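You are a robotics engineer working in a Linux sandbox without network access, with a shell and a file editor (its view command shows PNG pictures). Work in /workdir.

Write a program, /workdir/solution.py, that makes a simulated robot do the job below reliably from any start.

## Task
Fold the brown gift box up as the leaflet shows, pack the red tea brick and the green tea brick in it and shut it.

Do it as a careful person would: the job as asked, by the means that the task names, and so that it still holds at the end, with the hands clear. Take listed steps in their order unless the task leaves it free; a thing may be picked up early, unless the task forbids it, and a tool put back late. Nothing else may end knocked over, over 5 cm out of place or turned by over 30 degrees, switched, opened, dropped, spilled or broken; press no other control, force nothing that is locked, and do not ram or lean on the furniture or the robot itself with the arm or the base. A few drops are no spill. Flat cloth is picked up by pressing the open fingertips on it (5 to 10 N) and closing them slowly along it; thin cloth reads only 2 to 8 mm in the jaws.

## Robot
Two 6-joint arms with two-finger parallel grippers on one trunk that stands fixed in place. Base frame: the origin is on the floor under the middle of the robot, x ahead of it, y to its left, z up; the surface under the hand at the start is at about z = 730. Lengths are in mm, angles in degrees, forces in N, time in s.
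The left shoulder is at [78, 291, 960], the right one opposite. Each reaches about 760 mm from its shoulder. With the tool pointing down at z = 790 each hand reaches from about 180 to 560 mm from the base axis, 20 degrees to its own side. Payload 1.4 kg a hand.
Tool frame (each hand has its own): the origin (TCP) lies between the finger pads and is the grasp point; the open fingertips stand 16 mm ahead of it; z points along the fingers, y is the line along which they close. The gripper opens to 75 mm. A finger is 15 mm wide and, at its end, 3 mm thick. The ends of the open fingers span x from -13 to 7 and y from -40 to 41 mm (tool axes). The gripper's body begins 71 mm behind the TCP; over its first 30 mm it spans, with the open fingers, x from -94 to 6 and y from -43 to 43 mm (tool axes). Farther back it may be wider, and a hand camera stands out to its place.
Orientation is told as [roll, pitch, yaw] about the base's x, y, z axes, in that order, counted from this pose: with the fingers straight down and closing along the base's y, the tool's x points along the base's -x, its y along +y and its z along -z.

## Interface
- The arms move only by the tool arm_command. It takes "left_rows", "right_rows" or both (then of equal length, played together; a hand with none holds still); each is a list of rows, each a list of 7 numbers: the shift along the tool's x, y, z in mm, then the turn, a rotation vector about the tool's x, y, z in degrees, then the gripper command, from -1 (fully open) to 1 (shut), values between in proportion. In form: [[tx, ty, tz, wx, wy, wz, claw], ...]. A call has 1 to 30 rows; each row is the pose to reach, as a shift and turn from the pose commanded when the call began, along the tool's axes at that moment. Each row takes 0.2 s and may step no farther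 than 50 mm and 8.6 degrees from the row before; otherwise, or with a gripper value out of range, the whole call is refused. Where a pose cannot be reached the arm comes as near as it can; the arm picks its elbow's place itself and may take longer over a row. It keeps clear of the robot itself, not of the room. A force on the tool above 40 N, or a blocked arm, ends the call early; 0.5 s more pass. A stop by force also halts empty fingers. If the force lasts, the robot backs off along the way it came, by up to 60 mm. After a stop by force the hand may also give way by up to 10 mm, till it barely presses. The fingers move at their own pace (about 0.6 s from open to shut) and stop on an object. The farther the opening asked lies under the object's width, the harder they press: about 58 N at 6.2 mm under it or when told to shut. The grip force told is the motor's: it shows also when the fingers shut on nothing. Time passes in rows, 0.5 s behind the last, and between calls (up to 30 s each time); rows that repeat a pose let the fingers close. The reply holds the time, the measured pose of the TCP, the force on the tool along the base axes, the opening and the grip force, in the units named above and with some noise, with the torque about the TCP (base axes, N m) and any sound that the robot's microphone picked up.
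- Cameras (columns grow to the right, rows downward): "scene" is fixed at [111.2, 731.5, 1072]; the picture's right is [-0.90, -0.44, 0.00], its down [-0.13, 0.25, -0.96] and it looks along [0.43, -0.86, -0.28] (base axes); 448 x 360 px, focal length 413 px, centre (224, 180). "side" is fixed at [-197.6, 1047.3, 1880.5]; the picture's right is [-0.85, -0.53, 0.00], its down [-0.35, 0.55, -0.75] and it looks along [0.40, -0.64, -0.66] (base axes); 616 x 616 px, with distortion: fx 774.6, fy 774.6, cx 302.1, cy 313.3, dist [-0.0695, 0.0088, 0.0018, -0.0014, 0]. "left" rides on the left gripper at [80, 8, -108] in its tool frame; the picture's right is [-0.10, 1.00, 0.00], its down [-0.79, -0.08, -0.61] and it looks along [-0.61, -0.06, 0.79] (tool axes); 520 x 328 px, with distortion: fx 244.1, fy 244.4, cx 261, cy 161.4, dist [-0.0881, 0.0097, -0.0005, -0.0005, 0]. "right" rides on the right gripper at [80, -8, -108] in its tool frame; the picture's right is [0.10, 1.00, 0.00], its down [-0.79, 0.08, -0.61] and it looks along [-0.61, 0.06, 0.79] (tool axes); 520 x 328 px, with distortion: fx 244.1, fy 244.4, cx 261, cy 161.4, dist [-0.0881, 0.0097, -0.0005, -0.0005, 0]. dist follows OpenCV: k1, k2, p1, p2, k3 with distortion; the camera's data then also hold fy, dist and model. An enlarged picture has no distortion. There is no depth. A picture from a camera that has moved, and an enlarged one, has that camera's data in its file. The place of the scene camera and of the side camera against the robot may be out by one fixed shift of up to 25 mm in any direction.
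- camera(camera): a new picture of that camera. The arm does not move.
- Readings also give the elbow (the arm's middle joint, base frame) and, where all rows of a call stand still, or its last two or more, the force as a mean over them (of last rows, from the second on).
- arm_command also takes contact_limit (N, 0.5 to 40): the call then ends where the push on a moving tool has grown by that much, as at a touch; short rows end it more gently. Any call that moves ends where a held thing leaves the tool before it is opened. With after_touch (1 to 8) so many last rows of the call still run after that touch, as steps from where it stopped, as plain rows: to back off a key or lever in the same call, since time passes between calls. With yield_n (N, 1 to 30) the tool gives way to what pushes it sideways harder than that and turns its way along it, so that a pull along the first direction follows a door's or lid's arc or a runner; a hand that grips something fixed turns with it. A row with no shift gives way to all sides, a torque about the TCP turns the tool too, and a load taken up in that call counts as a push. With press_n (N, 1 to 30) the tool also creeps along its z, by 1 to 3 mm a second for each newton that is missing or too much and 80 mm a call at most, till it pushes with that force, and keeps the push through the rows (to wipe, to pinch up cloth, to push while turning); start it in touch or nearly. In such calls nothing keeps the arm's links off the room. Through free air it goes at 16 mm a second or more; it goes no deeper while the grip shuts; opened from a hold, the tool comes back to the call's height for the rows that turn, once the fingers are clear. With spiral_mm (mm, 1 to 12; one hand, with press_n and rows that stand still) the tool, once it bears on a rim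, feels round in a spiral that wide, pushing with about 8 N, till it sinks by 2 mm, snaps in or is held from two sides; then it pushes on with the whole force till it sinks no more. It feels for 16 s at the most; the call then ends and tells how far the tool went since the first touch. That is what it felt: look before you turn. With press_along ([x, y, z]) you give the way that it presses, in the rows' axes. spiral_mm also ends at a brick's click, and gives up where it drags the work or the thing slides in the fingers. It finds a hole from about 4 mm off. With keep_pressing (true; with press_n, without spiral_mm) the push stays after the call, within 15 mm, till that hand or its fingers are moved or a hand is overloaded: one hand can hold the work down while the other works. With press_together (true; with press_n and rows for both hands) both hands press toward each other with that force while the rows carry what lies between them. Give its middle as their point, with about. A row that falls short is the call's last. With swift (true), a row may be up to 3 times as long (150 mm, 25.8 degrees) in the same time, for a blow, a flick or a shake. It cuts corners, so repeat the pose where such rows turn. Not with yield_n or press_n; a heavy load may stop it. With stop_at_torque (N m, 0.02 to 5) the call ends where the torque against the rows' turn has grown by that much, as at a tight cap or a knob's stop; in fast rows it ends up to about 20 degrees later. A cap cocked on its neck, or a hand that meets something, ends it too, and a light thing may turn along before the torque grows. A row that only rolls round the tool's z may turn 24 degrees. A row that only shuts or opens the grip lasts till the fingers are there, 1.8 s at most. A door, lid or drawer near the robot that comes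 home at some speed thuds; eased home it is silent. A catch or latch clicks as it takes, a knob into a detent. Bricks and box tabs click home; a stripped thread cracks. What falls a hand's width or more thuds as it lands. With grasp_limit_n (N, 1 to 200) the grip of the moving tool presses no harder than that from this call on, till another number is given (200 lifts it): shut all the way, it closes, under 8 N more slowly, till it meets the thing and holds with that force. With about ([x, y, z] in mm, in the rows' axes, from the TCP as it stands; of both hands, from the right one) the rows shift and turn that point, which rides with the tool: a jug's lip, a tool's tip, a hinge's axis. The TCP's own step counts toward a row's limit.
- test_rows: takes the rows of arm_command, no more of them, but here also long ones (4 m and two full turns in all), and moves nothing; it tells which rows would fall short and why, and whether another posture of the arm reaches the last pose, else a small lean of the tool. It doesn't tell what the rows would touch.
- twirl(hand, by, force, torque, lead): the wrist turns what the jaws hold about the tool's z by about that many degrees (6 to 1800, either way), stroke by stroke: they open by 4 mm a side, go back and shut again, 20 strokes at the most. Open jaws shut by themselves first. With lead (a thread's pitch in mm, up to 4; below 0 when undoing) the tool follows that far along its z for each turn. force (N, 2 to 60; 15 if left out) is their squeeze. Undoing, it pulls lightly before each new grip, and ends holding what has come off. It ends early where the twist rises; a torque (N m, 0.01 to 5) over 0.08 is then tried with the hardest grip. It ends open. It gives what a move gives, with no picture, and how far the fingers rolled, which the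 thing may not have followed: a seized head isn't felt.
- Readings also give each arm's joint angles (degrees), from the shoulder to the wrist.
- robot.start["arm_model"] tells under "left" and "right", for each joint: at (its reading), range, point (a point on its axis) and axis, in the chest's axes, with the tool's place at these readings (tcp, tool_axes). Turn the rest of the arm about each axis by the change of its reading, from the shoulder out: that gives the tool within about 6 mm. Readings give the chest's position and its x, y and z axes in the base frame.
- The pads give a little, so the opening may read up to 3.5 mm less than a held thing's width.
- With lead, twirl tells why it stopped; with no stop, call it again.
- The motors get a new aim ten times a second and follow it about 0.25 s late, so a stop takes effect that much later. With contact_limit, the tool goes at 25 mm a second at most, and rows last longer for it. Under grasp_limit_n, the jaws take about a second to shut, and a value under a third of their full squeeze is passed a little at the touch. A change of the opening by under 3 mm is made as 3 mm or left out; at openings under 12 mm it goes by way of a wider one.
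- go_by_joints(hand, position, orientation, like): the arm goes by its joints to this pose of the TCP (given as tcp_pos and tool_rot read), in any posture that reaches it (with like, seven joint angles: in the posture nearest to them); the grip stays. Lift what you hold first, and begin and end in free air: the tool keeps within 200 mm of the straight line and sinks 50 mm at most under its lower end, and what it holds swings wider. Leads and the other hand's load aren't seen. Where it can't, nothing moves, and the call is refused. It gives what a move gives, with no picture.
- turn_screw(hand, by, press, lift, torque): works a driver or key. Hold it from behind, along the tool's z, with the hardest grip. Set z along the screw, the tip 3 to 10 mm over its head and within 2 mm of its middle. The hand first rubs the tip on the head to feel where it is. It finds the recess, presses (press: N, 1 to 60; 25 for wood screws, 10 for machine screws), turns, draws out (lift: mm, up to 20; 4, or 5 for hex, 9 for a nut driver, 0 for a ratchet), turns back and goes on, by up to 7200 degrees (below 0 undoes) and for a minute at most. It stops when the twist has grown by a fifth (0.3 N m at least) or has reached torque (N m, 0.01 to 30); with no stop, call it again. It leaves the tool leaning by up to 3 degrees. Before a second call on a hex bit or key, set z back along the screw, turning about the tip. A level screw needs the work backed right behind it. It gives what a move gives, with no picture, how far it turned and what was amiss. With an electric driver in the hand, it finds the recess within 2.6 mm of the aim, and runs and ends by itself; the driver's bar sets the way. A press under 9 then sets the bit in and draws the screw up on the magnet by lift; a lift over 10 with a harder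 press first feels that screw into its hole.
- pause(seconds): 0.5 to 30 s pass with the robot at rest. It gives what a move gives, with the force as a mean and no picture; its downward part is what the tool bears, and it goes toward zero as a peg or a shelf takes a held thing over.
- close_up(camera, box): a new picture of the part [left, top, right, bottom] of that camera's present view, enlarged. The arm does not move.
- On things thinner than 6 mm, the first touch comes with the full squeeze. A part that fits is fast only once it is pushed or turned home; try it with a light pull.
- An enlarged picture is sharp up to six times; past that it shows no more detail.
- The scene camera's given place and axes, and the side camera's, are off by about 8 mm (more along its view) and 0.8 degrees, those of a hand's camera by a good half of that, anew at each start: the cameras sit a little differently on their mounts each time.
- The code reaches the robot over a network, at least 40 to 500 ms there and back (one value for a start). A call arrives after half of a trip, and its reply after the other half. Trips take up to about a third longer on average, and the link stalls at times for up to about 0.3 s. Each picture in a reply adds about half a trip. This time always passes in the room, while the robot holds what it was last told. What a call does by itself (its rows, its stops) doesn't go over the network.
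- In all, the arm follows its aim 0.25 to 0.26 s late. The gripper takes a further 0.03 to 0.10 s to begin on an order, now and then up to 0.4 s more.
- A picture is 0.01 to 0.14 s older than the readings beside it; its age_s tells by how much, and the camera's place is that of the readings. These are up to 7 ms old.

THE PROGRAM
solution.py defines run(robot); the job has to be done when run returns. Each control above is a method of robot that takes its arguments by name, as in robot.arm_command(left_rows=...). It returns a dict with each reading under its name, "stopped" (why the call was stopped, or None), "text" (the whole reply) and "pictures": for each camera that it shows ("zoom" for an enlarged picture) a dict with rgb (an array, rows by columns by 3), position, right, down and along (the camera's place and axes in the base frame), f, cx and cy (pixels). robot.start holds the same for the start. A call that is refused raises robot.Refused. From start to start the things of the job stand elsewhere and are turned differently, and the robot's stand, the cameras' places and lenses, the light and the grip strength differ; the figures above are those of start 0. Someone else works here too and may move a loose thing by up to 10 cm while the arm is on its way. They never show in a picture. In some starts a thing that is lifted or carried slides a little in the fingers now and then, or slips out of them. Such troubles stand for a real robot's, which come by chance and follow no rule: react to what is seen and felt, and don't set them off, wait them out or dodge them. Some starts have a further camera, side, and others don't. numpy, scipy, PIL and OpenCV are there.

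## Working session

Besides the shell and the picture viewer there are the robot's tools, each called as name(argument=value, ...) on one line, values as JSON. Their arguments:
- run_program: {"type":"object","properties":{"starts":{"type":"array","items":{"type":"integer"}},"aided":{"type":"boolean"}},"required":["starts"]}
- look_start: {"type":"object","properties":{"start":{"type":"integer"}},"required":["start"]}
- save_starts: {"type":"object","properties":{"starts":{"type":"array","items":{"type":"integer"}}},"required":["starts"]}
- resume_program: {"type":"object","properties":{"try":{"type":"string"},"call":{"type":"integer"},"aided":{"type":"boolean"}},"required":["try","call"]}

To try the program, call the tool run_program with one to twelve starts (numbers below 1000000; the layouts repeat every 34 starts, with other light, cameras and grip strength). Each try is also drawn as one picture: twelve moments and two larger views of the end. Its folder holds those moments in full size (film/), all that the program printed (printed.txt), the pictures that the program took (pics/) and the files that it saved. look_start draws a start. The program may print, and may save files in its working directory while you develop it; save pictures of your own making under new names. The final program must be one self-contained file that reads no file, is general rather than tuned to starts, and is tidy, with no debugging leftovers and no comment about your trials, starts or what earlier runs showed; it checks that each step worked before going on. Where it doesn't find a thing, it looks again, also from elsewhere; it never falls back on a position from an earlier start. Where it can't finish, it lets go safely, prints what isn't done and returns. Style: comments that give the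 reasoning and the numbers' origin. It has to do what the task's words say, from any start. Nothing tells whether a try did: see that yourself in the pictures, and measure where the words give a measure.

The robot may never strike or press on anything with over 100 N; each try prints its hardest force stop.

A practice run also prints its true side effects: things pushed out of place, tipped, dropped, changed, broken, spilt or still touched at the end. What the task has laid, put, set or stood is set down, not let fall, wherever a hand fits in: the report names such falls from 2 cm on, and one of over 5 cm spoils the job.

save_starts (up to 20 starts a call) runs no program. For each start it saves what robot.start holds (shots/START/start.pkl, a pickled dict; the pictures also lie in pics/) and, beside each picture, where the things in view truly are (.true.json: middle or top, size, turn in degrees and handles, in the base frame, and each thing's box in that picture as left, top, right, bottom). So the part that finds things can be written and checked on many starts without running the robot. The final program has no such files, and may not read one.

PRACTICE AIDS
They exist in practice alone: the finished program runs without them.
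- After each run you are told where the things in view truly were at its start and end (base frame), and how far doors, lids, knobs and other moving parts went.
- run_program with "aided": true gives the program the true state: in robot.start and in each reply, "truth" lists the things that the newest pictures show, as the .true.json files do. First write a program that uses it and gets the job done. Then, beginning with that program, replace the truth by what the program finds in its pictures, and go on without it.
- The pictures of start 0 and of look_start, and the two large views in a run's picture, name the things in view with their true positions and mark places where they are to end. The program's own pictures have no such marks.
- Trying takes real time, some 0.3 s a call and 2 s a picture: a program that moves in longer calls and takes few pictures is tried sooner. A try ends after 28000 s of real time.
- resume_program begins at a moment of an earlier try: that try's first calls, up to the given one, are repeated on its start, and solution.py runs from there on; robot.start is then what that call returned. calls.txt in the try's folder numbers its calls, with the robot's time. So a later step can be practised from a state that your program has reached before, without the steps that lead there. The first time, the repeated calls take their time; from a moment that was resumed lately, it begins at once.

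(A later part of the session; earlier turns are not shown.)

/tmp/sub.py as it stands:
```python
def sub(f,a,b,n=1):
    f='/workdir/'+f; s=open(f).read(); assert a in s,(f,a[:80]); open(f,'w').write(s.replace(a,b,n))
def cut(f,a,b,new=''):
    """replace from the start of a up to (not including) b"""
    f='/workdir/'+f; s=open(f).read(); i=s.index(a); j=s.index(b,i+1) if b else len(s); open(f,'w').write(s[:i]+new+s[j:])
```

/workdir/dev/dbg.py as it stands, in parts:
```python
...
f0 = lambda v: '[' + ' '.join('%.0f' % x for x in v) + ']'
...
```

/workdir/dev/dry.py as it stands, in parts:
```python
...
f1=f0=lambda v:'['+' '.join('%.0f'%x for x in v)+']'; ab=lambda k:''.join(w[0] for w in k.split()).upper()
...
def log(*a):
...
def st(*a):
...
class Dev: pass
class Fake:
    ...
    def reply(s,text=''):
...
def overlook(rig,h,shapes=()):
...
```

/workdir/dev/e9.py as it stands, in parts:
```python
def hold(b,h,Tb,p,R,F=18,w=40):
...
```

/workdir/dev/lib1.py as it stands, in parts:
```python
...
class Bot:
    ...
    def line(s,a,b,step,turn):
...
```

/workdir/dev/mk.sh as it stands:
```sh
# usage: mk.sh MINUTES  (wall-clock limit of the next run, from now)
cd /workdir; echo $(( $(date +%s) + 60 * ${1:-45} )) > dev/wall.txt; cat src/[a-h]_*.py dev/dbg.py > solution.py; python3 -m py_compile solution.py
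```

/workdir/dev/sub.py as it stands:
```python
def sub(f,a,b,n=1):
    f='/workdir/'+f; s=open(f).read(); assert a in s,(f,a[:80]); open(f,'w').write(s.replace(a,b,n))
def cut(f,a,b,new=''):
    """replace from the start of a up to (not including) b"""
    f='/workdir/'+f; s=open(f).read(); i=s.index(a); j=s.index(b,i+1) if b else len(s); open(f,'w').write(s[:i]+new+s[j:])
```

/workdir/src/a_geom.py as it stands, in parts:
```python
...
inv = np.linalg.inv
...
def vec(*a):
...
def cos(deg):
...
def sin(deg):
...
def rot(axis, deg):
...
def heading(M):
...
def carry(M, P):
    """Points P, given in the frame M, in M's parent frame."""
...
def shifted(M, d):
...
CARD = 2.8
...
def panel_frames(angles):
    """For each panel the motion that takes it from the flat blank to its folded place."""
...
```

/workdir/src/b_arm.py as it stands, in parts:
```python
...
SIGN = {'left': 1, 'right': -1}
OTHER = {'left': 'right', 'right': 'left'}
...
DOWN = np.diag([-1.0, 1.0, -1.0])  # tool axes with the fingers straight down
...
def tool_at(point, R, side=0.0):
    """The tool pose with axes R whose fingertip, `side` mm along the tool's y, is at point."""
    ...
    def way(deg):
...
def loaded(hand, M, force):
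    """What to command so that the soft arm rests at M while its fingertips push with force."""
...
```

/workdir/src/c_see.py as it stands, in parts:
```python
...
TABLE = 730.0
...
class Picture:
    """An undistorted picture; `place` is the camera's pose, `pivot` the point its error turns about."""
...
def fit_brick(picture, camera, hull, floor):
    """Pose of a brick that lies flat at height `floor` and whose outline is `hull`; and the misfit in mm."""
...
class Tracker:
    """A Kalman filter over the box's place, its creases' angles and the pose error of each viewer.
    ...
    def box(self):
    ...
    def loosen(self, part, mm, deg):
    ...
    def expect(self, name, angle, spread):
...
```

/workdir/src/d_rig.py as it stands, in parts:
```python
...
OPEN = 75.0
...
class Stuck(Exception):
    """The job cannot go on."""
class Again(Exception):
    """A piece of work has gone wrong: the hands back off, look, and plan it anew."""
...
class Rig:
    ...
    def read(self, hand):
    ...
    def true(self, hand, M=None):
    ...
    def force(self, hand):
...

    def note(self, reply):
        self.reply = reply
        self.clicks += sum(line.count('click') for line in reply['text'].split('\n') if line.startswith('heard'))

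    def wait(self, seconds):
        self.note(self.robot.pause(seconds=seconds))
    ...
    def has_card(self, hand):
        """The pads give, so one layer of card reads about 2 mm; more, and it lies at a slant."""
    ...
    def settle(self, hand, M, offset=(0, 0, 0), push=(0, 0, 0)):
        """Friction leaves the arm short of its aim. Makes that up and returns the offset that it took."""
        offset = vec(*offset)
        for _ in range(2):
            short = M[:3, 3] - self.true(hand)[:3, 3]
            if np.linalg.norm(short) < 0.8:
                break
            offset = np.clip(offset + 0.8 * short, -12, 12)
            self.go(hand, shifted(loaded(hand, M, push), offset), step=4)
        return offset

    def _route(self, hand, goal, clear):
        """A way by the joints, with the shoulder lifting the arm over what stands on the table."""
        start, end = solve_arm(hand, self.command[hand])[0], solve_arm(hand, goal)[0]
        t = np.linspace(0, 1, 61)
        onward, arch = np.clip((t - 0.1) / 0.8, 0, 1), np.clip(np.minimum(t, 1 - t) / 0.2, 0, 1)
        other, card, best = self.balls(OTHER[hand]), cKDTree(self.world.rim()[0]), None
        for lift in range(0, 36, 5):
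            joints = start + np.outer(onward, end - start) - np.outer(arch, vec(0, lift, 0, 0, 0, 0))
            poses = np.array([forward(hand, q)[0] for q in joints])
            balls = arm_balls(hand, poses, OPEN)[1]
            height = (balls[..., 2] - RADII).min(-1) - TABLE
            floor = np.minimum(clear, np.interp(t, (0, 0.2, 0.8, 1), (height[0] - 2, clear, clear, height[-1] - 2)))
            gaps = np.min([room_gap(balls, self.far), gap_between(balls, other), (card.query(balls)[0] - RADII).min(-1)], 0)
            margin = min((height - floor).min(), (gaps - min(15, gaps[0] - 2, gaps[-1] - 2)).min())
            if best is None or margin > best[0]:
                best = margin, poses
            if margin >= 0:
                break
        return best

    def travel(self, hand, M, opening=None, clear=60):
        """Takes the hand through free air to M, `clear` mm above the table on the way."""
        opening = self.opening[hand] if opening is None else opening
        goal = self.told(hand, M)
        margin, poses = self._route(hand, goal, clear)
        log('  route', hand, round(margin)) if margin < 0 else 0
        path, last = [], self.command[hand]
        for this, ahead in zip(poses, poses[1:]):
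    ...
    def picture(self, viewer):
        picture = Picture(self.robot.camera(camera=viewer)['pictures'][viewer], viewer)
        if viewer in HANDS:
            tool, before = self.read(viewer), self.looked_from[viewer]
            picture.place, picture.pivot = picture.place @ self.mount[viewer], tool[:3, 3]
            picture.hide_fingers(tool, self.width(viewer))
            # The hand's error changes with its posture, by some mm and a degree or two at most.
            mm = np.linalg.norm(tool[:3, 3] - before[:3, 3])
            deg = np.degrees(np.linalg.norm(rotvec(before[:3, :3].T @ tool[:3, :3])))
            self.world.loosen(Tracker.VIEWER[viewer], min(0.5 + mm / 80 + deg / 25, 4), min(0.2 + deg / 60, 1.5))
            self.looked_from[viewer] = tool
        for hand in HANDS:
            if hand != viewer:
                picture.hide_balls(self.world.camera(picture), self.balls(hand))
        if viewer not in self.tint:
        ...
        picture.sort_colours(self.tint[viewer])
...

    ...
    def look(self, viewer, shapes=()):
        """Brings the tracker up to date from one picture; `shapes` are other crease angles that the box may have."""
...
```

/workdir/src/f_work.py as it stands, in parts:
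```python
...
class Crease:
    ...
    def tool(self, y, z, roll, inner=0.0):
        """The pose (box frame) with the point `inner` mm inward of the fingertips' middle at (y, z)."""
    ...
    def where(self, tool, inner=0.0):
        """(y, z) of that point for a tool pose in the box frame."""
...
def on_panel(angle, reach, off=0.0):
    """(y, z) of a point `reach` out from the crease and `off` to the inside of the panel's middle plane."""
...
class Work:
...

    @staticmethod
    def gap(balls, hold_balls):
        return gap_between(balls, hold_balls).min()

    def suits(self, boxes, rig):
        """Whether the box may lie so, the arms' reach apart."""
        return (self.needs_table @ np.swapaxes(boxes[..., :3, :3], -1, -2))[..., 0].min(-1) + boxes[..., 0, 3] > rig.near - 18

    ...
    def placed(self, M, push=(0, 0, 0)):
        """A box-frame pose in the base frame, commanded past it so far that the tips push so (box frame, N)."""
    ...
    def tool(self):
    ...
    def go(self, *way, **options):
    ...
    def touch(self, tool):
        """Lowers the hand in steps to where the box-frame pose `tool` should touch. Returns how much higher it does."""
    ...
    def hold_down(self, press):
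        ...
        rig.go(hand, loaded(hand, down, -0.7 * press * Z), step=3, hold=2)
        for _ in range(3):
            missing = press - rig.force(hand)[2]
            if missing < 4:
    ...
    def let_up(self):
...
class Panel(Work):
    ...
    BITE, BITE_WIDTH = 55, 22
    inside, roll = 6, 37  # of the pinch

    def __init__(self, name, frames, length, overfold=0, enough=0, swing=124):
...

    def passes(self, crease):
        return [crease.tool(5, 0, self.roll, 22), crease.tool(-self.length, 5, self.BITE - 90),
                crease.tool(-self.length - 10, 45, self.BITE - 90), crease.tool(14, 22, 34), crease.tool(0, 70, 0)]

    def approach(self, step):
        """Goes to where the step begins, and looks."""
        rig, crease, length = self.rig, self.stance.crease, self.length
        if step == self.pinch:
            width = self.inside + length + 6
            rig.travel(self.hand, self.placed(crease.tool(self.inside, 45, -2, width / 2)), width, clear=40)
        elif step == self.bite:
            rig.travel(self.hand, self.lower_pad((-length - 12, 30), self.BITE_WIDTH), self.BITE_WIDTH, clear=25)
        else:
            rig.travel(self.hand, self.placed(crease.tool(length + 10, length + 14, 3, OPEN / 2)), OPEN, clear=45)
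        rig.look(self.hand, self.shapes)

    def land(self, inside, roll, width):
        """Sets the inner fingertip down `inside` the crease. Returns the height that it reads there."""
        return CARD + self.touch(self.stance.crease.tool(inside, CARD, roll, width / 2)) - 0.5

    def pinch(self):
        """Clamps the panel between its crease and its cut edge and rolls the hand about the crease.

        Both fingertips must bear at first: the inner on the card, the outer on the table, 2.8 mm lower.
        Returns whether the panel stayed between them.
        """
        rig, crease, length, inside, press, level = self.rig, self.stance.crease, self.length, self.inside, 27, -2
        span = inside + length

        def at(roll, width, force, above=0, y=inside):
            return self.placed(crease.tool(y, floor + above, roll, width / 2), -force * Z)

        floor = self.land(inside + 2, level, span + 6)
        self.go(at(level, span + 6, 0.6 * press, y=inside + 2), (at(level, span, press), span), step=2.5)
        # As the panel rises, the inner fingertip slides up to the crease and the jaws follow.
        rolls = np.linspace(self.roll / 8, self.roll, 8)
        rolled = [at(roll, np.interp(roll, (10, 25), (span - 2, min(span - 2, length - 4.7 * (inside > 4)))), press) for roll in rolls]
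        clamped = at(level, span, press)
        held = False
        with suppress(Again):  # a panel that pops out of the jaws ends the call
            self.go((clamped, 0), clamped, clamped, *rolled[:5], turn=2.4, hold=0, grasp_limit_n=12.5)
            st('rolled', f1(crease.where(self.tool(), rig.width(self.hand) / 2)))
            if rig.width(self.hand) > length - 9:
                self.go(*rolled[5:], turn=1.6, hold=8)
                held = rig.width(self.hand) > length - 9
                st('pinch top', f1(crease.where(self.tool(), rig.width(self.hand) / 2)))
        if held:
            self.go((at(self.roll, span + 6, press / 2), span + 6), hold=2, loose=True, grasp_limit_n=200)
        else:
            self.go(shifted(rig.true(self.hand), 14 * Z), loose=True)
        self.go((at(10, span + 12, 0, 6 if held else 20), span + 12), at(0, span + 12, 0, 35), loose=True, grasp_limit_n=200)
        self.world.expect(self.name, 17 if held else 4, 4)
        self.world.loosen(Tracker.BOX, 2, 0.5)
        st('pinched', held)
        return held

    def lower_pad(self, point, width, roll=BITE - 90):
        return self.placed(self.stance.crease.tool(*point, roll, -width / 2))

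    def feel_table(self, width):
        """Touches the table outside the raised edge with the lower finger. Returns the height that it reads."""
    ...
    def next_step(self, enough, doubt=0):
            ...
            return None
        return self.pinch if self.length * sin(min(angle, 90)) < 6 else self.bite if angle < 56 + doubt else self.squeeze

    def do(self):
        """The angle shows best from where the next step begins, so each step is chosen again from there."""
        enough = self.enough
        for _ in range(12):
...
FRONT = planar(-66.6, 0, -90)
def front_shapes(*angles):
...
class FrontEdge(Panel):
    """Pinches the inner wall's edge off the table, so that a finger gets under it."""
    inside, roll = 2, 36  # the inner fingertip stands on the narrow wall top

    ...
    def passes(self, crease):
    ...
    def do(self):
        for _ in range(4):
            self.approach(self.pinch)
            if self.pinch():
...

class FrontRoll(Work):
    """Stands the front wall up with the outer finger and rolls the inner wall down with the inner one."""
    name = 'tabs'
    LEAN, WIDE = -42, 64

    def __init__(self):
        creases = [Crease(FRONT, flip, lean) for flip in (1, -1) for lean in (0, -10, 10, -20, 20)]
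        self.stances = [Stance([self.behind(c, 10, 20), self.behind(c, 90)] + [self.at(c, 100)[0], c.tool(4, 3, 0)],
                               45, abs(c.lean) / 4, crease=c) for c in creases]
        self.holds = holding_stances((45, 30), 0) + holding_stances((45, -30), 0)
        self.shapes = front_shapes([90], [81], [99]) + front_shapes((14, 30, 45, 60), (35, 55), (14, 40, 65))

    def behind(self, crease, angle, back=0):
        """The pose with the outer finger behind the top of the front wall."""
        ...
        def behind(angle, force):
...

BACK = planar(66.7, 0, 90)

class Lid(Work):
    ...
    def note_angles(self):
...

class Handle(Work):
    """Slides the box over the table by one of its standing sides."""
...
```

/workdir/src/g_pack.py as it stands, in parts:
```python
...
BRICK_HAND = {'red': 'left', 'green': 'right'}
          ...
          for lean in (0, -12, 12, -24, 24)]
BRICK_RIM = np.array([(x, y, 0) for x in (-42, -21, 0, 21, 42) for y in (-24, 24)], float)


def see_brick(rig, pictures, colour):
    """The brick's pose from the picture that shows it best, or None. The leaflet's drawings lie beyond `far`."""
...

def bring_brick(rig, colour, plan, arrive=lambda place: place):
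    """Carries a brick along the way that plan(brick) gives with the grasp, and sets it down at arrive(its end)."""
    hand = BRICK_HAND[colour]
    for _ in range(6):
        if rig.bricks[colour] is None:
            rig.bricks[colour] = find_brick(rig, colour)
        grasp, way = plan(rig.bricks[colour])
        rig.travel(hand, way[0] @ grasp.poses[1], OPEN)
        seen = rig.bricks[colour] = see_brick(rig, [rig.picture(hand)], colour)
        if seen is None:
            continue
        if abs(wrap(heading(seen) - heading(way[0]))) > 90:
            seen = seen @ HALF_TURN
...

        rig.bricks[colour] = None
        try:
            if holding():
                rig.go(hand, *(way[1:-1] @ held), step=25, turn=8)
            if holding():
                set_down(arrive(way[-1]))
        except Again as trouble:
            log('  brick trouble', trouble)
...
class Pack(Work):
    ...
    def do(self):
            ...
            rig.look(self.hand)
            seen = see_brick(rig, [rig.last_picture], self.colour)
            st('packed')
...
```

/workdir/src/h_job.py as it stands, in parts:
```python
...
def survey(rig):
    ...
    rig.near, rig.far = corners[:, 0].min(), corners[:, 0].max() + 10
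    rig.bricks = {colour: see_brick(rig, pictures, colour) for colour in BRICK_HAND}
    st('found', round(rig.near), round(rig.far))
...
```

View /tmp/m.png

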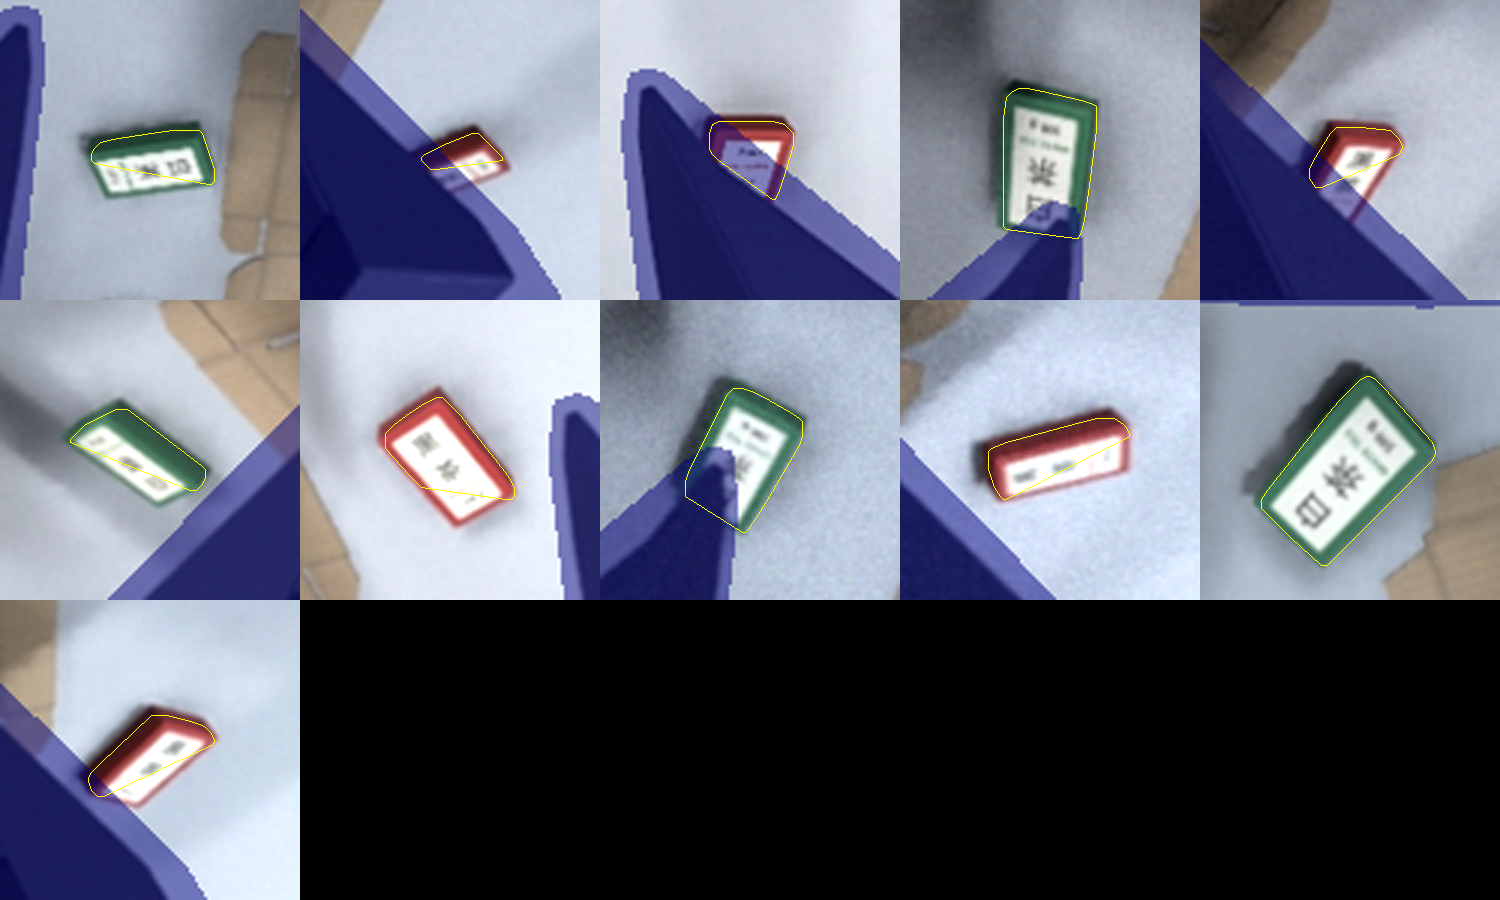

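```bash
cd /workdir && cp -r src bak/src_run48 && cat > /tmp/e1.py <<'E'
exec(open('/workdir/dev/sub.py').read())
F='src/f_work.py'
# ---- pinch
sub(F,"    inside, roll = 6, 37  # of the pinch\n","    inside, roll, misses = 6, 37, 0  # of the pinch\n")
cut(F,"    def pinch(self):","    def lower_pad(",'''    def pinch(self):
        """Clamps the panel between its crease and its cut edge and rolls the hand about the crease.

        Both fingertips must bear at first: the inner on the card, the outer on the table, 2.8 mm lower. The hand's
        true roll is known to 2 degrees only, so another is tried after a miss. The edge would soon slide off the
        pad's end, so a first, short roll only bends it up for a second. Returns whether both went through.
        """
        rig, crease, length, inside, press = self.rig, self.stance.crease, self.length, self.inside, 27
        span, level, rolls = inside + length, (-3, -5.2, -1)[self.misses % 3], 0

        def at(roll, width, force, above=0, y=inside):
            return self.placed(crease.tool(y, floor + above, roll, width / 2), -force * Z)

        def rolled(roll):  # as the panel rises, the inner fingertip slides up to the crease and the jaws follow
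            return at(roll, np.interp(roll, (10, 25), (span - 2, min(span - 2, length - 4.7 * (inside > 4)))), press)

        floor = self.land(inside + 2, level, span + 6)
        with suppress(Again):  # a panel that pops out of the jaws ends the call
            for roll in 22, self.roll:
                self.go(at(level, span + 6, 0.6 * press, y=inside + 2), (at(level, span, press), span), step=2.5, turn=4)
                floor -= np.clip((press - 4 - rig.force(self.hand)[2]) / 2.5, 0, 4)
                st('level', level)
                clamped = at(level, span, press)
                self.go((clamped, 0), clamped, clamped, *map(rolled, np.linspace(0, roll, 9)[1:]),
                        turn=2.4, hold=2 + 6 * rolls, grasp_limit_n=12.5)
                st('rolled', f1(crease.where(self.tool(), rig.width(self.hand) / 2)))
                if rig.width(self.hand) < length - 9:
                    break
                self.go((at(roll, span + 6, press / 2), span + 6), hold=2, loose=True, grasp_limit_n=200)
                rolls += 1
        if rolls < 2:
            self.go(shifted(rig.true(self.hand), 14 * Z), loose=True)
        self.go((at(10, span + 12, 0, 6 if rolls == 2 else 20), span + 12), at(0, span + 12, 0, 35), loose=True, grasp_limit_n=200)
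        self.misses += rolls == 0
        self.world.expect(self.name, max((4, 14, 0.63 * self.roll)[rolls], self.world.angle(self.name)), 4)
        self.world.loosen(Tracker.BOX, 3, 1)
        st('pinched', rolls)
        return rolls == 2

''')
sub(F,"self.length * sin(min(angle, 90)) < 6 else","self.length * sin(min(angle, 90)) < 8 else")
sub(F,"    inside, roll = 2, 36  #","    inside, roll = 2, 27  #")
sub(F,'''        for _ in range(4):
            self.approach(self.pinch)''','''        for _ in range(6):
            self.approach(self.pinch)''')
# ---- front up
cut(F,"    def passes(self, crease):\n        return [crease.tool(y, z, self.BITE - 90, -18)","class FrontRoll(",'''    def passes(self, crease):
        return [crease.tool(y, z, self.BITE - 90, -18) for y, z in ((-95, 3), (-95, 30), (-35, 55))] + [
            crease.tool(-39, 3, 20), crease.tool(-32, 80, 0)]

    def creased(self):
        """Uncreased, the two folds rest at 35 degrees together at the most; creased, at 60 or more."""
        return self.world.angle('wall top') + self.world.angle('inner wall') > 50

    def lift(self):
        """Takes the edge between the jaws and bends the front wall up. Returns the height that the table reads."""
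        rig, crease, roll, width, table = self.rig, self.stance.crease, self.BITE - 90, 36, vec(0, 0)
        edge = carry(inv(FRONT) @ panel_frames(self.world.angles())['inner wall'], (-149.7, 0, 0))[1:]
        first = np.degrees(np.arctan2(edge[1], -edge[0]))

        def under(angle, reach, force=0):
            return self.placed(crease.tool(*(on_panel(angle, reach) + table), roll, -width / 2), force * X)

        if edge[1] < 3:
            rig.done.discard('inner wall')
            raise Again('the inner wall lies flat')
        if edge[1] < 25:  # the lower pad's end goes in half way between the table and the edge
            table, gap = self.feel_table(width), max(0.45 * first - 1, 0.5)
            self.go(under(gap + 2, 94), under(gap, 92), step=4)
            offset = rig.settle(self.hand, under(gap, 92))
            self.go(shifted(under(gap, 74), offset), shifted(under(gap + 8, 68), offset), step=4, hold=0)
        else:
            self.go(*[self.placed(crease.tool(*(edge + out * vec(sin(roll), cos(roll))), roll)) for out in (25, -12)], step=8)
        st('ploughed', f1(edge))
        self.go(*[under(angle, 64, angle / 16) for angle in np.linspace(min(first + 8, 72), 72, 6)], step=8, hold=5)
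        st('raised')
        return table[1]

    def crease_top(self, table):
        """The inner fingertip lays the front wall flat again while the outer finger folds the rest up against it.

        The outer fingertip stands on the table, so that the inner one cannot slide down the sloping wall.
        """
        rig, crease = self.rig, self.stance.crease

        def astride(y, roll, width, force):
            return self.placed(crease.tool(y, CARD + table, roll, -width / 2), -force * Z), width

        def clamped(roll, force=15):
            return self.placed(crease.tool(-38, CARD + table, roll), -force * Z)

        self.go(astride(-57, -35, 32, 0), step=7, hold=0, loose=True)
        st('deep', f1(crease.where(self.tool(), rig.width(self.hand) / 2) - (0, table)))
        self.go(astride(-57, -24, 29, 7), astride(-57, -12, 27, 13), astride(-57, 0, 26, 18), step=4, turn=3, hold=2, loose=True)
        st('bent', f1(crease.where(self.tool(), rig.width(self.hand) / 2) - (0, table)))
        self.go(astride(-52, 0, 21, 17), astride(-47, 0, 16, 16), (clamped(0), 0), step=3, hold=5, loose=True, grasp_limit_n=45)
        st('clamped', f1(crease.where(self.tool()) - (0, table)))
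        held = rig.has_card(self.hand)
        if held:
            self.go(clamped(20), turn=4, hold=15, loose=True)
            st('creased', f1(crease.where(self.tool()) - (0, table)))
        for name, angle in front_shapes([16], [54 if held else 25], [14])[0].items():
            self.world.expect(name, angle, 6 if held else 14)
        self.go(*[clamped(-12, 4)] * held, (clamped(-12, 4), 36), clamped(-12, 4),
                *[self.placed(crease.tool(*tip)) for tip in ((-34, 25, -5), (-30, 80, 0))], step=12, loose=True, grasp_limit_n=200)

    def do(self):
        self.hold_down(22)
        self.rig.travel(self.hand, self.lower_pad((-105, 30), 36), 36, clear=25)
        self.rig.look(self.hand, self.shapes)
        if not self.creased():
            self.crease_top(self.lift())
            self.rig.look(self.hand, self.shapes)
        self.let_up()
        st('front up')
        if not self.creased():
            raise Again('the fold at the top of the front wall is not creased')


''')
# ---- front roll
sub(F,"    LEAN, WIDE = -42, 64\n","    LEAN, WIDE = -42, 64\n    clicks = 0  # how many had been heard when the wall was last seen down\n")
sub(F,"[self.at(c, 100)[0], c.tool(4, 3, 0)],","[self.over(c, 55), self.at(c, 100)[0], c.tool(4, 3, 0)],")
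sub(F,'''    @staticmethod
    def at(crease, turn):''','''    @staticmethod
    def over(crease, width):
        """The pose from which the inner fingertip comes down on the inner wall's face, past its edge."""
        return crease.tool(-1.4, 34, -53, -width / 2)

    @staticmethod
    def at(crease, turn):''')
cut(F,"    def do(self):\n        rig, world, crease, stop = self.rig, self.world, self.stance.crease, 15","BACK = planar",'''    def clicked(self):
        """Each of the two tabs clicks as it goes in, and again if it comes out."""
        return (self.rig.clicks - self.clicks) % 4 == 2

    def roll(self, felt):
        """The outer finger holds the wall against the ears with 15 N; the inner one folds the inner wall down."""
        rig, crease, stop = self.rig, self.stance.crease, 15

        def outer():
            return crease.where(self.tool(), -rig.width(self.hand) / 2)

        def pushing(M, force):
            return self.placed(shifted(M, felt), force)

        def at(turn):
            M, width = self.at(crease, turn)
            return pushing(M, (np.interp(turn, (62, 95, 150), (stop - 2, 8, 6)), 0, -np.interp(turn, (62, 95, 180), (0, 6, 3)))), width

        angles = np.linspace(self.world.angle('front wall'), 90, 9)
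        self.go(*[pushing(self.behind(crease, angle), stop * angle / 90 * X) for angle in angles], step=6, hold=4)
        st('stood', stop, f1(outer()), f1(felt))
        self.go(*[(pushing(self.over(crease, width), stop * X), width) for width in (self.WIDE, 55, 47, 47)], step=4, turn=3, hold=0)
        st('over', f1(crease.where(self.tool(), rig.width(self.hand) / 2)), f1(outer()))
        self.go(at(62), step=4, turn=3, hold=1, loose=True)
        st('ready', f1(crease.where(self.tool(), rig.width(self.hand) / 2)), f1(outer()))
        for first in (65, 105):
            self.go(*map(at, np.linspace(first, first + 30, 6)), step=4, turn=3, hold=0, loose=True)
            st(f'turn{first + 30}', f1(crease.where(self.tool(), rig.width(self.hand) / 2)), f1(outer()))

    def lock(self, felt):
        """A hard squeeze brings the tabs over their slots, but its friction holds them up. So the grip eases
        and the pads wipe down the wall."""
        crease = self.stance.crease

        def down(width, above, force=0):
            return self.placed(shifted(crease.tool(-1.4, CARD + above, 0, -width / 2), felt), (6, 0, -force))

        self.go((down(30, 2, 4), 30), step=3, loose=True)
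        st('down')
        for limit in (14, 24, 8):
            self.go(down(30, 6), (down(26, 6), 0), down(9, 6), step=2.5, hold=5, loose=True, grasp_limit_n=45)
            st('squeezed', f1(crease.where(self.tool())))
            self.go(down(9, 0, 24), step=2.5, hold=4, loose=True, grasp_limit_n=limit)
            st('wiped', f1(crease.where(self.tool())))
            if self.clicked():
                break
            self.go((down(18, 3), 18), (down(30, 6), 30), step=6, loose=True, grasp_limit_n=200)
        self.go((self.placed(crease.tool(3, 10, 0)), 40), hold=2, loose=True, grasp_limit_n=200)
        st('opened')
        self.go(self.placed(crease.tool(3, 60, 0)), step=15, loose=True)

    def do(self):
        rig, world, crease = self.rig, self.world, self.stance.crease
        self.hold_down(22)
        rig.travel(self.hand, self.placed(crease.tool(-58, 60, self.LEAN, -self.WIDE / 2)), self.WIDE)
        rig.look(self.hand, self.shapes)
        if world.angle('front wall') < 80:
            self.clicks = rig.clicks
        felt = self.touch(crease.tool(-54, 2, self.LEAN, -self.WIDE / 2)) * Z
        self.roll(felt)
        self.lock(felt)
        for name, angle in (self.shapes[0] if self.clicked() else self.shapes[1]).items():
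            world.expect(name, angle, 3 if self.clicked() else 10)
        rig.look(self.hand, self.shapes)
        if not self.clicked() and world.angle('front wall') > 80:  # the tabs stand on their slots' edges
            top = crease.tool(4.5, 42, 0)
            self.go((self.placed(shifted(top, 12 * Z)), 0))
            top = shifted(top, self.touch(top) * Z)
            self.go(self.placed(top, -24 * Z), step=2.5, hold=3)
            st('pressed')
            self.go(self.placed(shifted(top, 20 * Z)), step=10)
        self.let_up()
        st('rolled')
        if not self.clicked() or world.angle('front wall') < 80:
            raise Again('the front wall does not lock')


''')
sub(F,"front_shapes([90], [81], [99]) + front_shapes((14, 30, 45, 60), (35, 55), (14, 40, 65))",
      "front_shapes([90], [85], [95]) + front_shapes((52, 32, 14), (48, 25), (62, 38, 14))")
# ---- shut
sub(F,'''    def do(self):
        rig, world, front, crease, flap_side = self.rig, self.world, OTHER[self.hand], self.stance.crease, self.hold.crease
''','''    def tuck(self):
        """Returns the offset that the front hand's friction took."""
        rig, world, front, crease, flap_side = self.rig, self.world, OTHER[self.hand], self.stance.crease, self.hold.crease
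''')
cut(F,"        for _ in range(3):\n            down = world.box() @ self.astride(flap_side, 43, 3)","class Handle(",'''        return offset

    def do(self):
        rig, world, front, flap_side = self.rig, self.world, OTHER[self.hand], self.hold.crease
        self.note_angles()
        if self.turn < 165:
            offset = self.tuck()
        else:
            offset = vec(0, 0, 0)
            rig.travel(front, world.box() @ self.astride(flap_side, 75, 3), self.WIDTH)
        for enough in (176, 173, 170):  # pictures tell the lid's turn to 5 degrees
            down = world.box() @ self.astride(flap_side, 43, 3)
            rig.go(front, *[shifted(loaded(front, down, -force * Z), offset) for force in (3, 10)], step=3, turn=3, hold=10)
            st('pressed')
            rig.go(front, shifted(down, 15 * Z), step=4, hold=0)
            rig.go(front, shifted(down, world.box()[:3, :3] @ (-70, 0, 80)), hold=10)
            world.loosen(Tracker.BOX, 5, 2)
            rig.look(front, self.shapes)
            self.note_angles()
            st('shut', self.turn)
            if self.turn > enough:
                return
            if self.turn < 160:  # the flap is not in
                break
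            rig.go(front, world.box() @ self.astride(flap_side, 75, 3))
        raise Again('the lid does not stay shut')


''')
# ---- clicks in every reply
D='src/d_rig.py'
sub(D,'''    def note(self, reply):
        self.reply = reply
        self.clicks += sum(line.count('click') for line in reply['text'].split('\\n') if line.startswith('heard'))
''','''    def listen(self, reply):
        self.clicks += sum(line.count('click') for line in reply['text'].split('\\n') if line.startswith('heard'))
        return reply

    def note(self, reply):
        self.reply = self.listen(reply)
''')
sub(D,"Picture(self.robot.camera(camera=viewer)['pictures'][viewer], viewer)","Picture(self.listen(self.robot.camera(camera=viewer))['pictures'][viewer], viewer)")
# ---- bricks
G='src/g_pack.py'
cut(G,"def see_brick(","def bring_brick(",'''def sightings(rig, pictures, colour):
    """(doubt, pose) for each blob of the brick's colour. The leaflet's drawings lie beyond `far`.

    The doubt is the outline's misfit in mm, and one more for each 100 mm that the camera stands aside.
    """
    found = []
    for picture in pictures:
        camera = rig.world.camera(picture)
        for M, misfit in (fit_brick(picture, camera, hull, TABLE + 1) for hull in picture.bricks[colour]):
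            if 120 < M[0, 3] < rig.far:
                found.append((misfit + np.linalg.norm((M - camera)[:2, 3]) / 100, M))
    log('  brick', colour, [(f0(M[:2, 3]), round(heading(M)), round(float(doubt), 1)) for doubt, M in found])
    return found


def best_sighting(found, most=SURE):
    doubt, M = min(found, key=lambda sighting: sighting[0], default=(np.inf, None))
    return M if doubt < most else None


def see_brick(rig, hand, colour):
    return best_sighting(sightings(rig, [rig.picture(hand)], colour))


def find_brick(rig, colour):
    """Looks for a brick from high above, over one part of the table after the other."""
    hand, found = BRICK_HAND[colour], []
    for x, y, turn in ((290, 300, 0), (290, 420, 25), (360, 140, -20), (380, 300, 0), (290, 150, -20), (230, 300, 0)):
        rig.travel(hand, tool_at((x, y * SIGN[hand], 960), rot(Z, turn * SIGN[hand]) @ DOWN), OPEN)
        found += sightings(rig, [rig.picture(hand), rig.picture('scene')], colour)
        if best_sighting(found) is not None:
            break
    if best_sighting(found, ROUGH) is None:
        raise Stuck(f'the {colour} brick is not in sight')
    return best_sighting(found, ROUGH)


''')
sub(G,"BRICK_RIM = ","SURE, ROUGH = 5, 16  # a sighting's greatest doubt to grasp by it, and to go for a closer look\nBRICK_RIM = ")
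sub(G,'''        rig.travel(hand, way[0] @ grasp.poses[1], OPEN)
        seen = rig.bricks[colour] = see_brick(rig, [rig.picture(hand)], colour)
        if seen is None:
            continue
''','''        rig.bricks[colour] = None
        rig.travel(hand, way[0] @ grasp.poses[1], OPEN)
        found = sightings(rig, [rig.picture(hand)], colour)
        seen, rig.bricks[colour] = best_sighting(found), best_sighting(found, ROUGH if attempt % 2 == 0 else SURE)
        if seen is None:
            continue
''')
sub(G,"    for _ in range(6):\n        if rig.bricks[colour] is None:","    for attempt in range(8):\n        if rig.bricks[colour] is None:")
sub(G,"        rig.bricks[colour] = see_brick(rig, [rig.picture(hand)], colour)\n    raise","        rig.bricks[colour] = see_brick(rig, hand, colour)\n    raise")
sub(G,"seen = see_brick(rig, [rig.last_picture], self.colour)","seen = best_sighting(sightings(rig, [rig.last_picture], self.colour))")
sub('src/h_job.py',"{colour: see_brick(rig, pictures, colour) for colour in BRICK_HAND}","{colour: best_sighting(sightings(rig, pictures, colour), ROUGH) for colour in BRICK_HAND}")
E
python3 /tmp/e1.py && grep -n "def camera" -A8 src/c_see.py && grep -n "def expect" -A10 src/c_see.py && grep -n "def follow" -A40 src/c_see.py && cat dev/dry.py | head -60
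```

```text
251:    def camera(self, picture):
252-        R, d = self.error(picture.viewer)
253-        return shifted(about(picture.pivot, R) @ picture.place, d)
254-
255-    def loosen(self, part, mm, deg):
256-        index = np.arange(len(self.x))[part]
257-        self.P[index, index] += np.square([mm, mm, deg] if part == self.BOX else [mm] * 3 + [deg] * 3)
258-
259-    def put(self, place):
263:    def expect(self, name, angle, spread):
264-        i = self.CREASE[name]
265-        self.P[i], self.P[:, i] = 0, 0
266-        self.x[i], self.P[i, i] = angle, spread ** 2
267-
268-    def rim(self):
269-        """Points along each panel's rim in the base frame, with the ways out of the panel and off its inner face."""
270-        own = np.array(list(self.frames().values()))[RIM_PANEL]
271-        return (np.einsum('nij,nj->ni', own[:, :3, :3], RIM) + own[:, :3, 3],
272-                np.einsum('nij,nj->ni', own[:, :3, :3], RIM_OUT), own[:, :3, 2])
273-
334:    def follow(self, picture, shapes=()):
335-        """Fits the picture, and takes one of the other shapes, or another place, if that covers it better."""
336-        def attempt(shape, place=None):
337-            self.x, self.P = start[0].copy(), start[1].copy()
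338-            for name, angle in shape.items():
339-                self.expect(name, angle, 5)
340-            if place is not None:
341-                self.put(place)
342-            met = self.fit(picture)
343-            return self.cover(picture), met, self.x, self.P, shape
344-
345-        start = self.x, self.P
346-        best = attempt({})
347-        if shapes:
348-            covers = [self.cover(picture, shape) for shape in shapes]
349-            if max(covers) > best[0] + 5:
350-                other = attempt(shapes[np.argmax(covers)])
351-                best = other if other[0] > best[0] + 8 else best
352-        places = [start[0][self.BOX]]
353-        if best[1] < 0.8:  # a good view meets four fifths of the outline
354-            self.x, self.P = best[2:4]
355-            places.append(self.search([picture], start[0][2] + np.arange(-40, 41, 8))[0])
356-        for place in places:
357-            other = attempt(best[4], place)
358-            best = other if other[0] > best[0] + 0.015 * abs(best[0]) and other[1] > best[1] + 0.05 else best
359-        self.x, self.P = best[2:4] if best[1] > self.LOST else start
360-        return best[1]
361-
362-    def rim_shows(self, picture, ear, angle):
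363-        """How well (0 to 1) the picture has edges where the ear's rim would be, and at how many points it can tell."""
364-        camera, frames = self.camera(picture), self.frames(**{ear: angle})
365-        frame, eye = frames.pop(ear), camera[:3, 3]
366-        free = (RIM_PANEL == NAMES.index(ear)) & (abs(RIM[:, :2]) > (66, 86)).all(1)
367-        P = carry(frame, RIM[free] + CARD / 2 * Z)
368-        uv, depth = picture.project(camera, P)
369-        seen = picture.shows(uv, depth) & (cast(frames, eye, P - eye) > 0.98)
370-        along = picture.project(camera, P + np.cross(Z, RIM_OUT[free]) @ frame[:3, :3].T)[0] - uv
371-        across = sample(picture.light, uv[:, None] + np.arange(-4, 5)[:, None] * unit(along[:, ::-1] * (1, -1))[:, None])
372-        steps = abs(across[:, 2:] - across[:, :-2]).max(1)
373-        return np.minimum(4 * steps, 1)[seen].sum() / max(seen.sum(), 10), seen.sum()
374-
"""kinematic dry run of the whole job on the saved layouts: python3 dev/dry.py 0 1 2 ..."""
import sys,pickle,glob,time,os
os.environ['OMP_NUM_THREADS']=os.environ['OPENBLAS_NUM_THREADS']='1'
exec(''.join(open(f).read() for f in sorted(glob.glob('/workdir/src/[a-h]_*.py'))))
exec(open('/workdir/dev/off.py').read().split('def truth_of')[1].split('import os')[0].join(['import json\ndef truth_of','']))
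LAY=pickle.load(open('/workdir/dev/layouts.pkl','rb'))
f1=f0=lambda v:'['+' '.join('%.0f'%x for x in v)+']'; ab=lambda k:''.join(w[0] for w in k.split()).upper()
V=os.environ.get('V'); out=[]
def log(*a):
    s=' '.join(map(str,a))
    if V: print(s)
    if a[0]=='WORK': out.append(f'{ab(a[1])}{a[2][0]}{a[3]}')
    elif a[0]=='move': out.append(f'>{a[3]}{a[4]}'+(f'/{a[2]}' if a[2]<21 else ''))
    elif a[0] in ('STUCK','  route','  brick trouble'): out.append('!'+s.strip())
    elif a[0]=='  pack plan': out.append(f'({a[1]:.0f}{a[2] if a[1]<0 else ""})')
def st(*a):
    if a[0]=='AGAIN': out.append('!'+' '.join(a[1:]))
def snap(v): pass
def mark(n):
    r=Dev.robot
    if r.worst[0]<2 or r.worst[1]<22 or r.worst[2]<0: out.append('{s%.0f g%.0f r%.0f}'%tuple(r.worst))
    r.worst=[99,999,999]
class Dev: pass
class Fake:
    class Refused(Exception): pass
    def __init__(s,n):
        s.start=pickle.load(open(f'/workdir/shots/{n}/start.pkl','rb')); s.t=0; s.calls=0; s.worst=[99,999,999]
        s.M={h:pose(Rotation.from_euler('xyz',s.start[h+'_tool_rot'],degrees=True).as_matrix()@DOWN,s.start[h+'_tcp_pos']) for h in HANDS}
        s.w={h:75 for h in HANDS}; s.limit=200; s.stay={h:None for h in HANDS}
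    def reply(s,text=''):
        r=dict(time=s.t,text=text,stopped=None)
        for h in HANDS:
            r[h+'_tcp_pos']=s.M[h][:3,3].tolist(); r[h+'_tool_rot']=Rotation.from_matrix(s.M[h][:3,:3]@DOWN.T).as_euler('xyz',degrees=True).tolist()
            r[h+'_gripper_width']=s.w[h]; r[h+'_ft_force']=[0,0,25]
        return r
    def pause(s,seconds): s.t+=seconds+.5; return s.reply()
    def arm_command(s,grasp_limit_n=None,**k):
        s.calls+=1; base=dict(s.M); n=len(next(iter(k.values()))); s.t+=1.2+.2*n
        for i in range(n):
            new=dict(s.M)
            for h in HANDS:
                if h+'_rows' in k:
                    r=k[h+'_rows'][i]; new[h]=base[h]@pose(from_rotvec(np.radians(r[3:6])),r[:3]); d=inv(s.M[h])@new[h]
                    assert np.linalg.norm(d[:3,3])<50 and np.degrees(np.linalg.norm(rotvec(d[:3,:3])))<8.6, 'row too long'
                    w=(1-r[6])*37.5
                    if w>0: s.stay[h]=None
                    elif grasp_limit_n and grasp_limit_n<200 and s.stay[h] is None: s.stay[h]={12.5:s.w[h],35:47}.get(grasp_limit_n,2)
                    s.w[h]=w if s.stay[h] is None else s.stay[h]
            B={h:arm_balls(h,new[h],s.w[h]) for h in HANDS}
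            slack=min(B[h][0] for h in HANDS); gap=gap_between(B['left'][1],B['right'][1]); room=min(room_gap(B[h][1],Dev.rig.far) for h in HANDS)
            s.worst=[min(a,b) for a,b in zip(s.worst,(slack,gap,room))]
            if slack<-3 or gap<0: return s.reply(f'out of reach, approached as far as the arm can: row {i+1} (slack {slack:.0f} gap {gap:.0f} short by 9 mm and 9 degrees)')
            s.M=new
        return s.reply()
Rig.look=lambda s,v,shapes=():1
Rig.picture=lambda s,v:None
Rig.last_picture=None
def see_brick(rig,p,colour):
    return Dev.bricks[colour] if rig.bricks.get(colour) is None else rig.bricks[colour]
def overlook(rig,h,shapes=()):
```

```bash
cd /workdir && sed -n 56,100p dev/dry.py; nproc
```

```text
Rig.picture=lambda s,v:None
Rig.last_picture=None
def see_brick(rig,p,colour):
    return Dev.bricks[colour] if rig.bricks.get(colour) is None else rig.bricks[colour]
def overlook(rig,h,shapes=()):
    for hand in HANDS: rig.travel(hand,tool_at((290,190*SIGN[hand],980),rot(Z,-15*SIGN[hand])@DOWN),OPEN)
_survey=survey
def survey(rig):
    Dev.rig=rig; rig.bricks={}; tr=truth_of(Dev.n); b=tr['box']
    Dev.bricks={c:planar(*tr[c+' tea brick']['centre'][:2],tr[c+' tea brick']['yaw']+90,TABLE) for c in BRICK_HAND}
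    overlook(rig,0); rig.world.x[:3]=*b['centre'][:2],b['yaw']+90
    corners=carry(rig.world.box(),box_corners({})); rig.near,rig.far=corners[:,0].min(),corners[:,0].max()+10
    rig.bricks=dict(Dev.bricks); out.append(f'{f0(wrap(rig.world.x[:3]*(0,0,1))+rig.world.x[:3]*(1,1,0))} n{rig.near:.0f} f{rig.far:.0f}')
if __name__=='__main__':
  for n in map(int,sys.argv[1:]):
    Dev.n=n; Dev.robot=Fake(n); out.clear(); t0=time.process_time()
    run(Dev.robot); print(n,' '.join(out),f'T{Dev.robot.t:.0f} c{Dev.robot.calls} cpu{time.process_time()-t0:.0f}',flush=True)
2
```

```bash
cd /workdir && python3 - <<'E'
exec(open('/workdir/dev/sub.py').read())
cut('dev/dry.py','def see_brick(','def overlook(','''def sightings(rig,p,colour):
    return [(1,Dev.bricks[colour])]
_bring=bring_brick
def bring_brick(rig,colour,*a):
    _bring(rig,colour,*a); Dev.bricks[colour]=rig.bricks[colour]
FrontRoll.clicked=lambda s:True
''')
E
(python3 dev/dry.py 15 1 4 & python3 dev/dry.py 19 3 32; wait) 2>&1 | cut -c1-600
```

```text
19 [450 32 -136] n221 f621 RWTRBLl15 RWTGBLr15 RSr0 >[410 -160]120 LSr8 LFEr15 RFEr10 IWr15 FWr10 Tr10 LBEr12 >[480 0]-105 RBEl12 LFr12 RLWr8 >[340 80]60 LLWl10 BWl12 GTBr13 (4) >[350 80]-75 RTBl13 (5) Lr15 {s23 g14 r31} T1279 c407 cpu16
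15 [494 40 21] n327 f768 RWTRBLl15 RWTGBLr15 RSr3 >[470 -40]60 LSr12 RFEr13 >[430 -40]105 LFEr15 IWr15 FWr13 Tr14 LBEr12 >[480 0]-105/11 >[480 0]-105 RBEl12 LFr12 RLWr8 >[520 0]120/13 >[520 0]120 LLWl13 BWl12 >[470 0]15/20 >[470 0]15 RTBl13 (5) GTBr13 (5) >[470 0]90/17 >[470 0]90 Ll15 {s3 g12 r81} T1372 c435 cpu24
3 [438 7 0] n285 f707 RWTRBLl15 RWTGBLr15 LSl10 RSr10 >[390 0]105/20 >[390 0]105 LFEr15 RFEr13 IWr15 FWr12 Tr14 LBEr12 >[480 0]-105/20 >[480 0]-105 RBEl12 LFr12 RLWr8 >[340 80]60 LLWl10 BWl12 GTBr13 (4) >[350 80]-75 RTBl13 (5) Lr15 {s23 g14 r31} T1316 c420 cpu18
1 [438 -6 16] n273 f714 RWTRBLl15 RWTGBLr15 RSr12 >[410 -160]120 LSr8 LFEr15 RFEr10 IWr15 FWr10 Tr10 LBEr12 >[480 0]-105 RBEl12 LFr12 RLWr8 >[340 80]60 LLWl10 BWl12 GTBr13 (4) >[350 80]-75 RTBl13 (5) Lr15 {s23 g14 r31} T1285 c409 cpu18
32 [503 -6 -176] n240 f670 RWTRBLl15 RWTGBLr15 LSr1 >[410 160]-120/13 >[410 160]-120 RSl8 RFEl15 LFEl10 IWl15 FWl10 Tl10 RBEl12 >[480 0]105 LBEr12 LFl12 LLWl8 >[340 -80]-60 RLWr10 BWr12 RTBl13 (4) >[350 -80]75 GTBr13 (5) Ll15 {s23 g14 r31} T1297 c414 cpu19
4 [446 37 1] n292 f716 RWTRBLl15 RWTGBLr15 LSl12 >[440 160]-75 RSl7 LFEl13 RFEl11 IWl15 FWl12 Tl12 RBEl9 >[480 0]105/17 >[480 0]105 LBEr12 LFl12 LLWl8 >[360 160]-60/11 >[360 160]-60 RLWl10 BWr10 RTBl13 (6) >[360 80]75 GTBr13 (4) Ll15 {s13 g15 r38} T1306 c416 cpu15
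```

```bash
cd /workdir && bash dev/mk.sh 48
```

```text
(no output)
```

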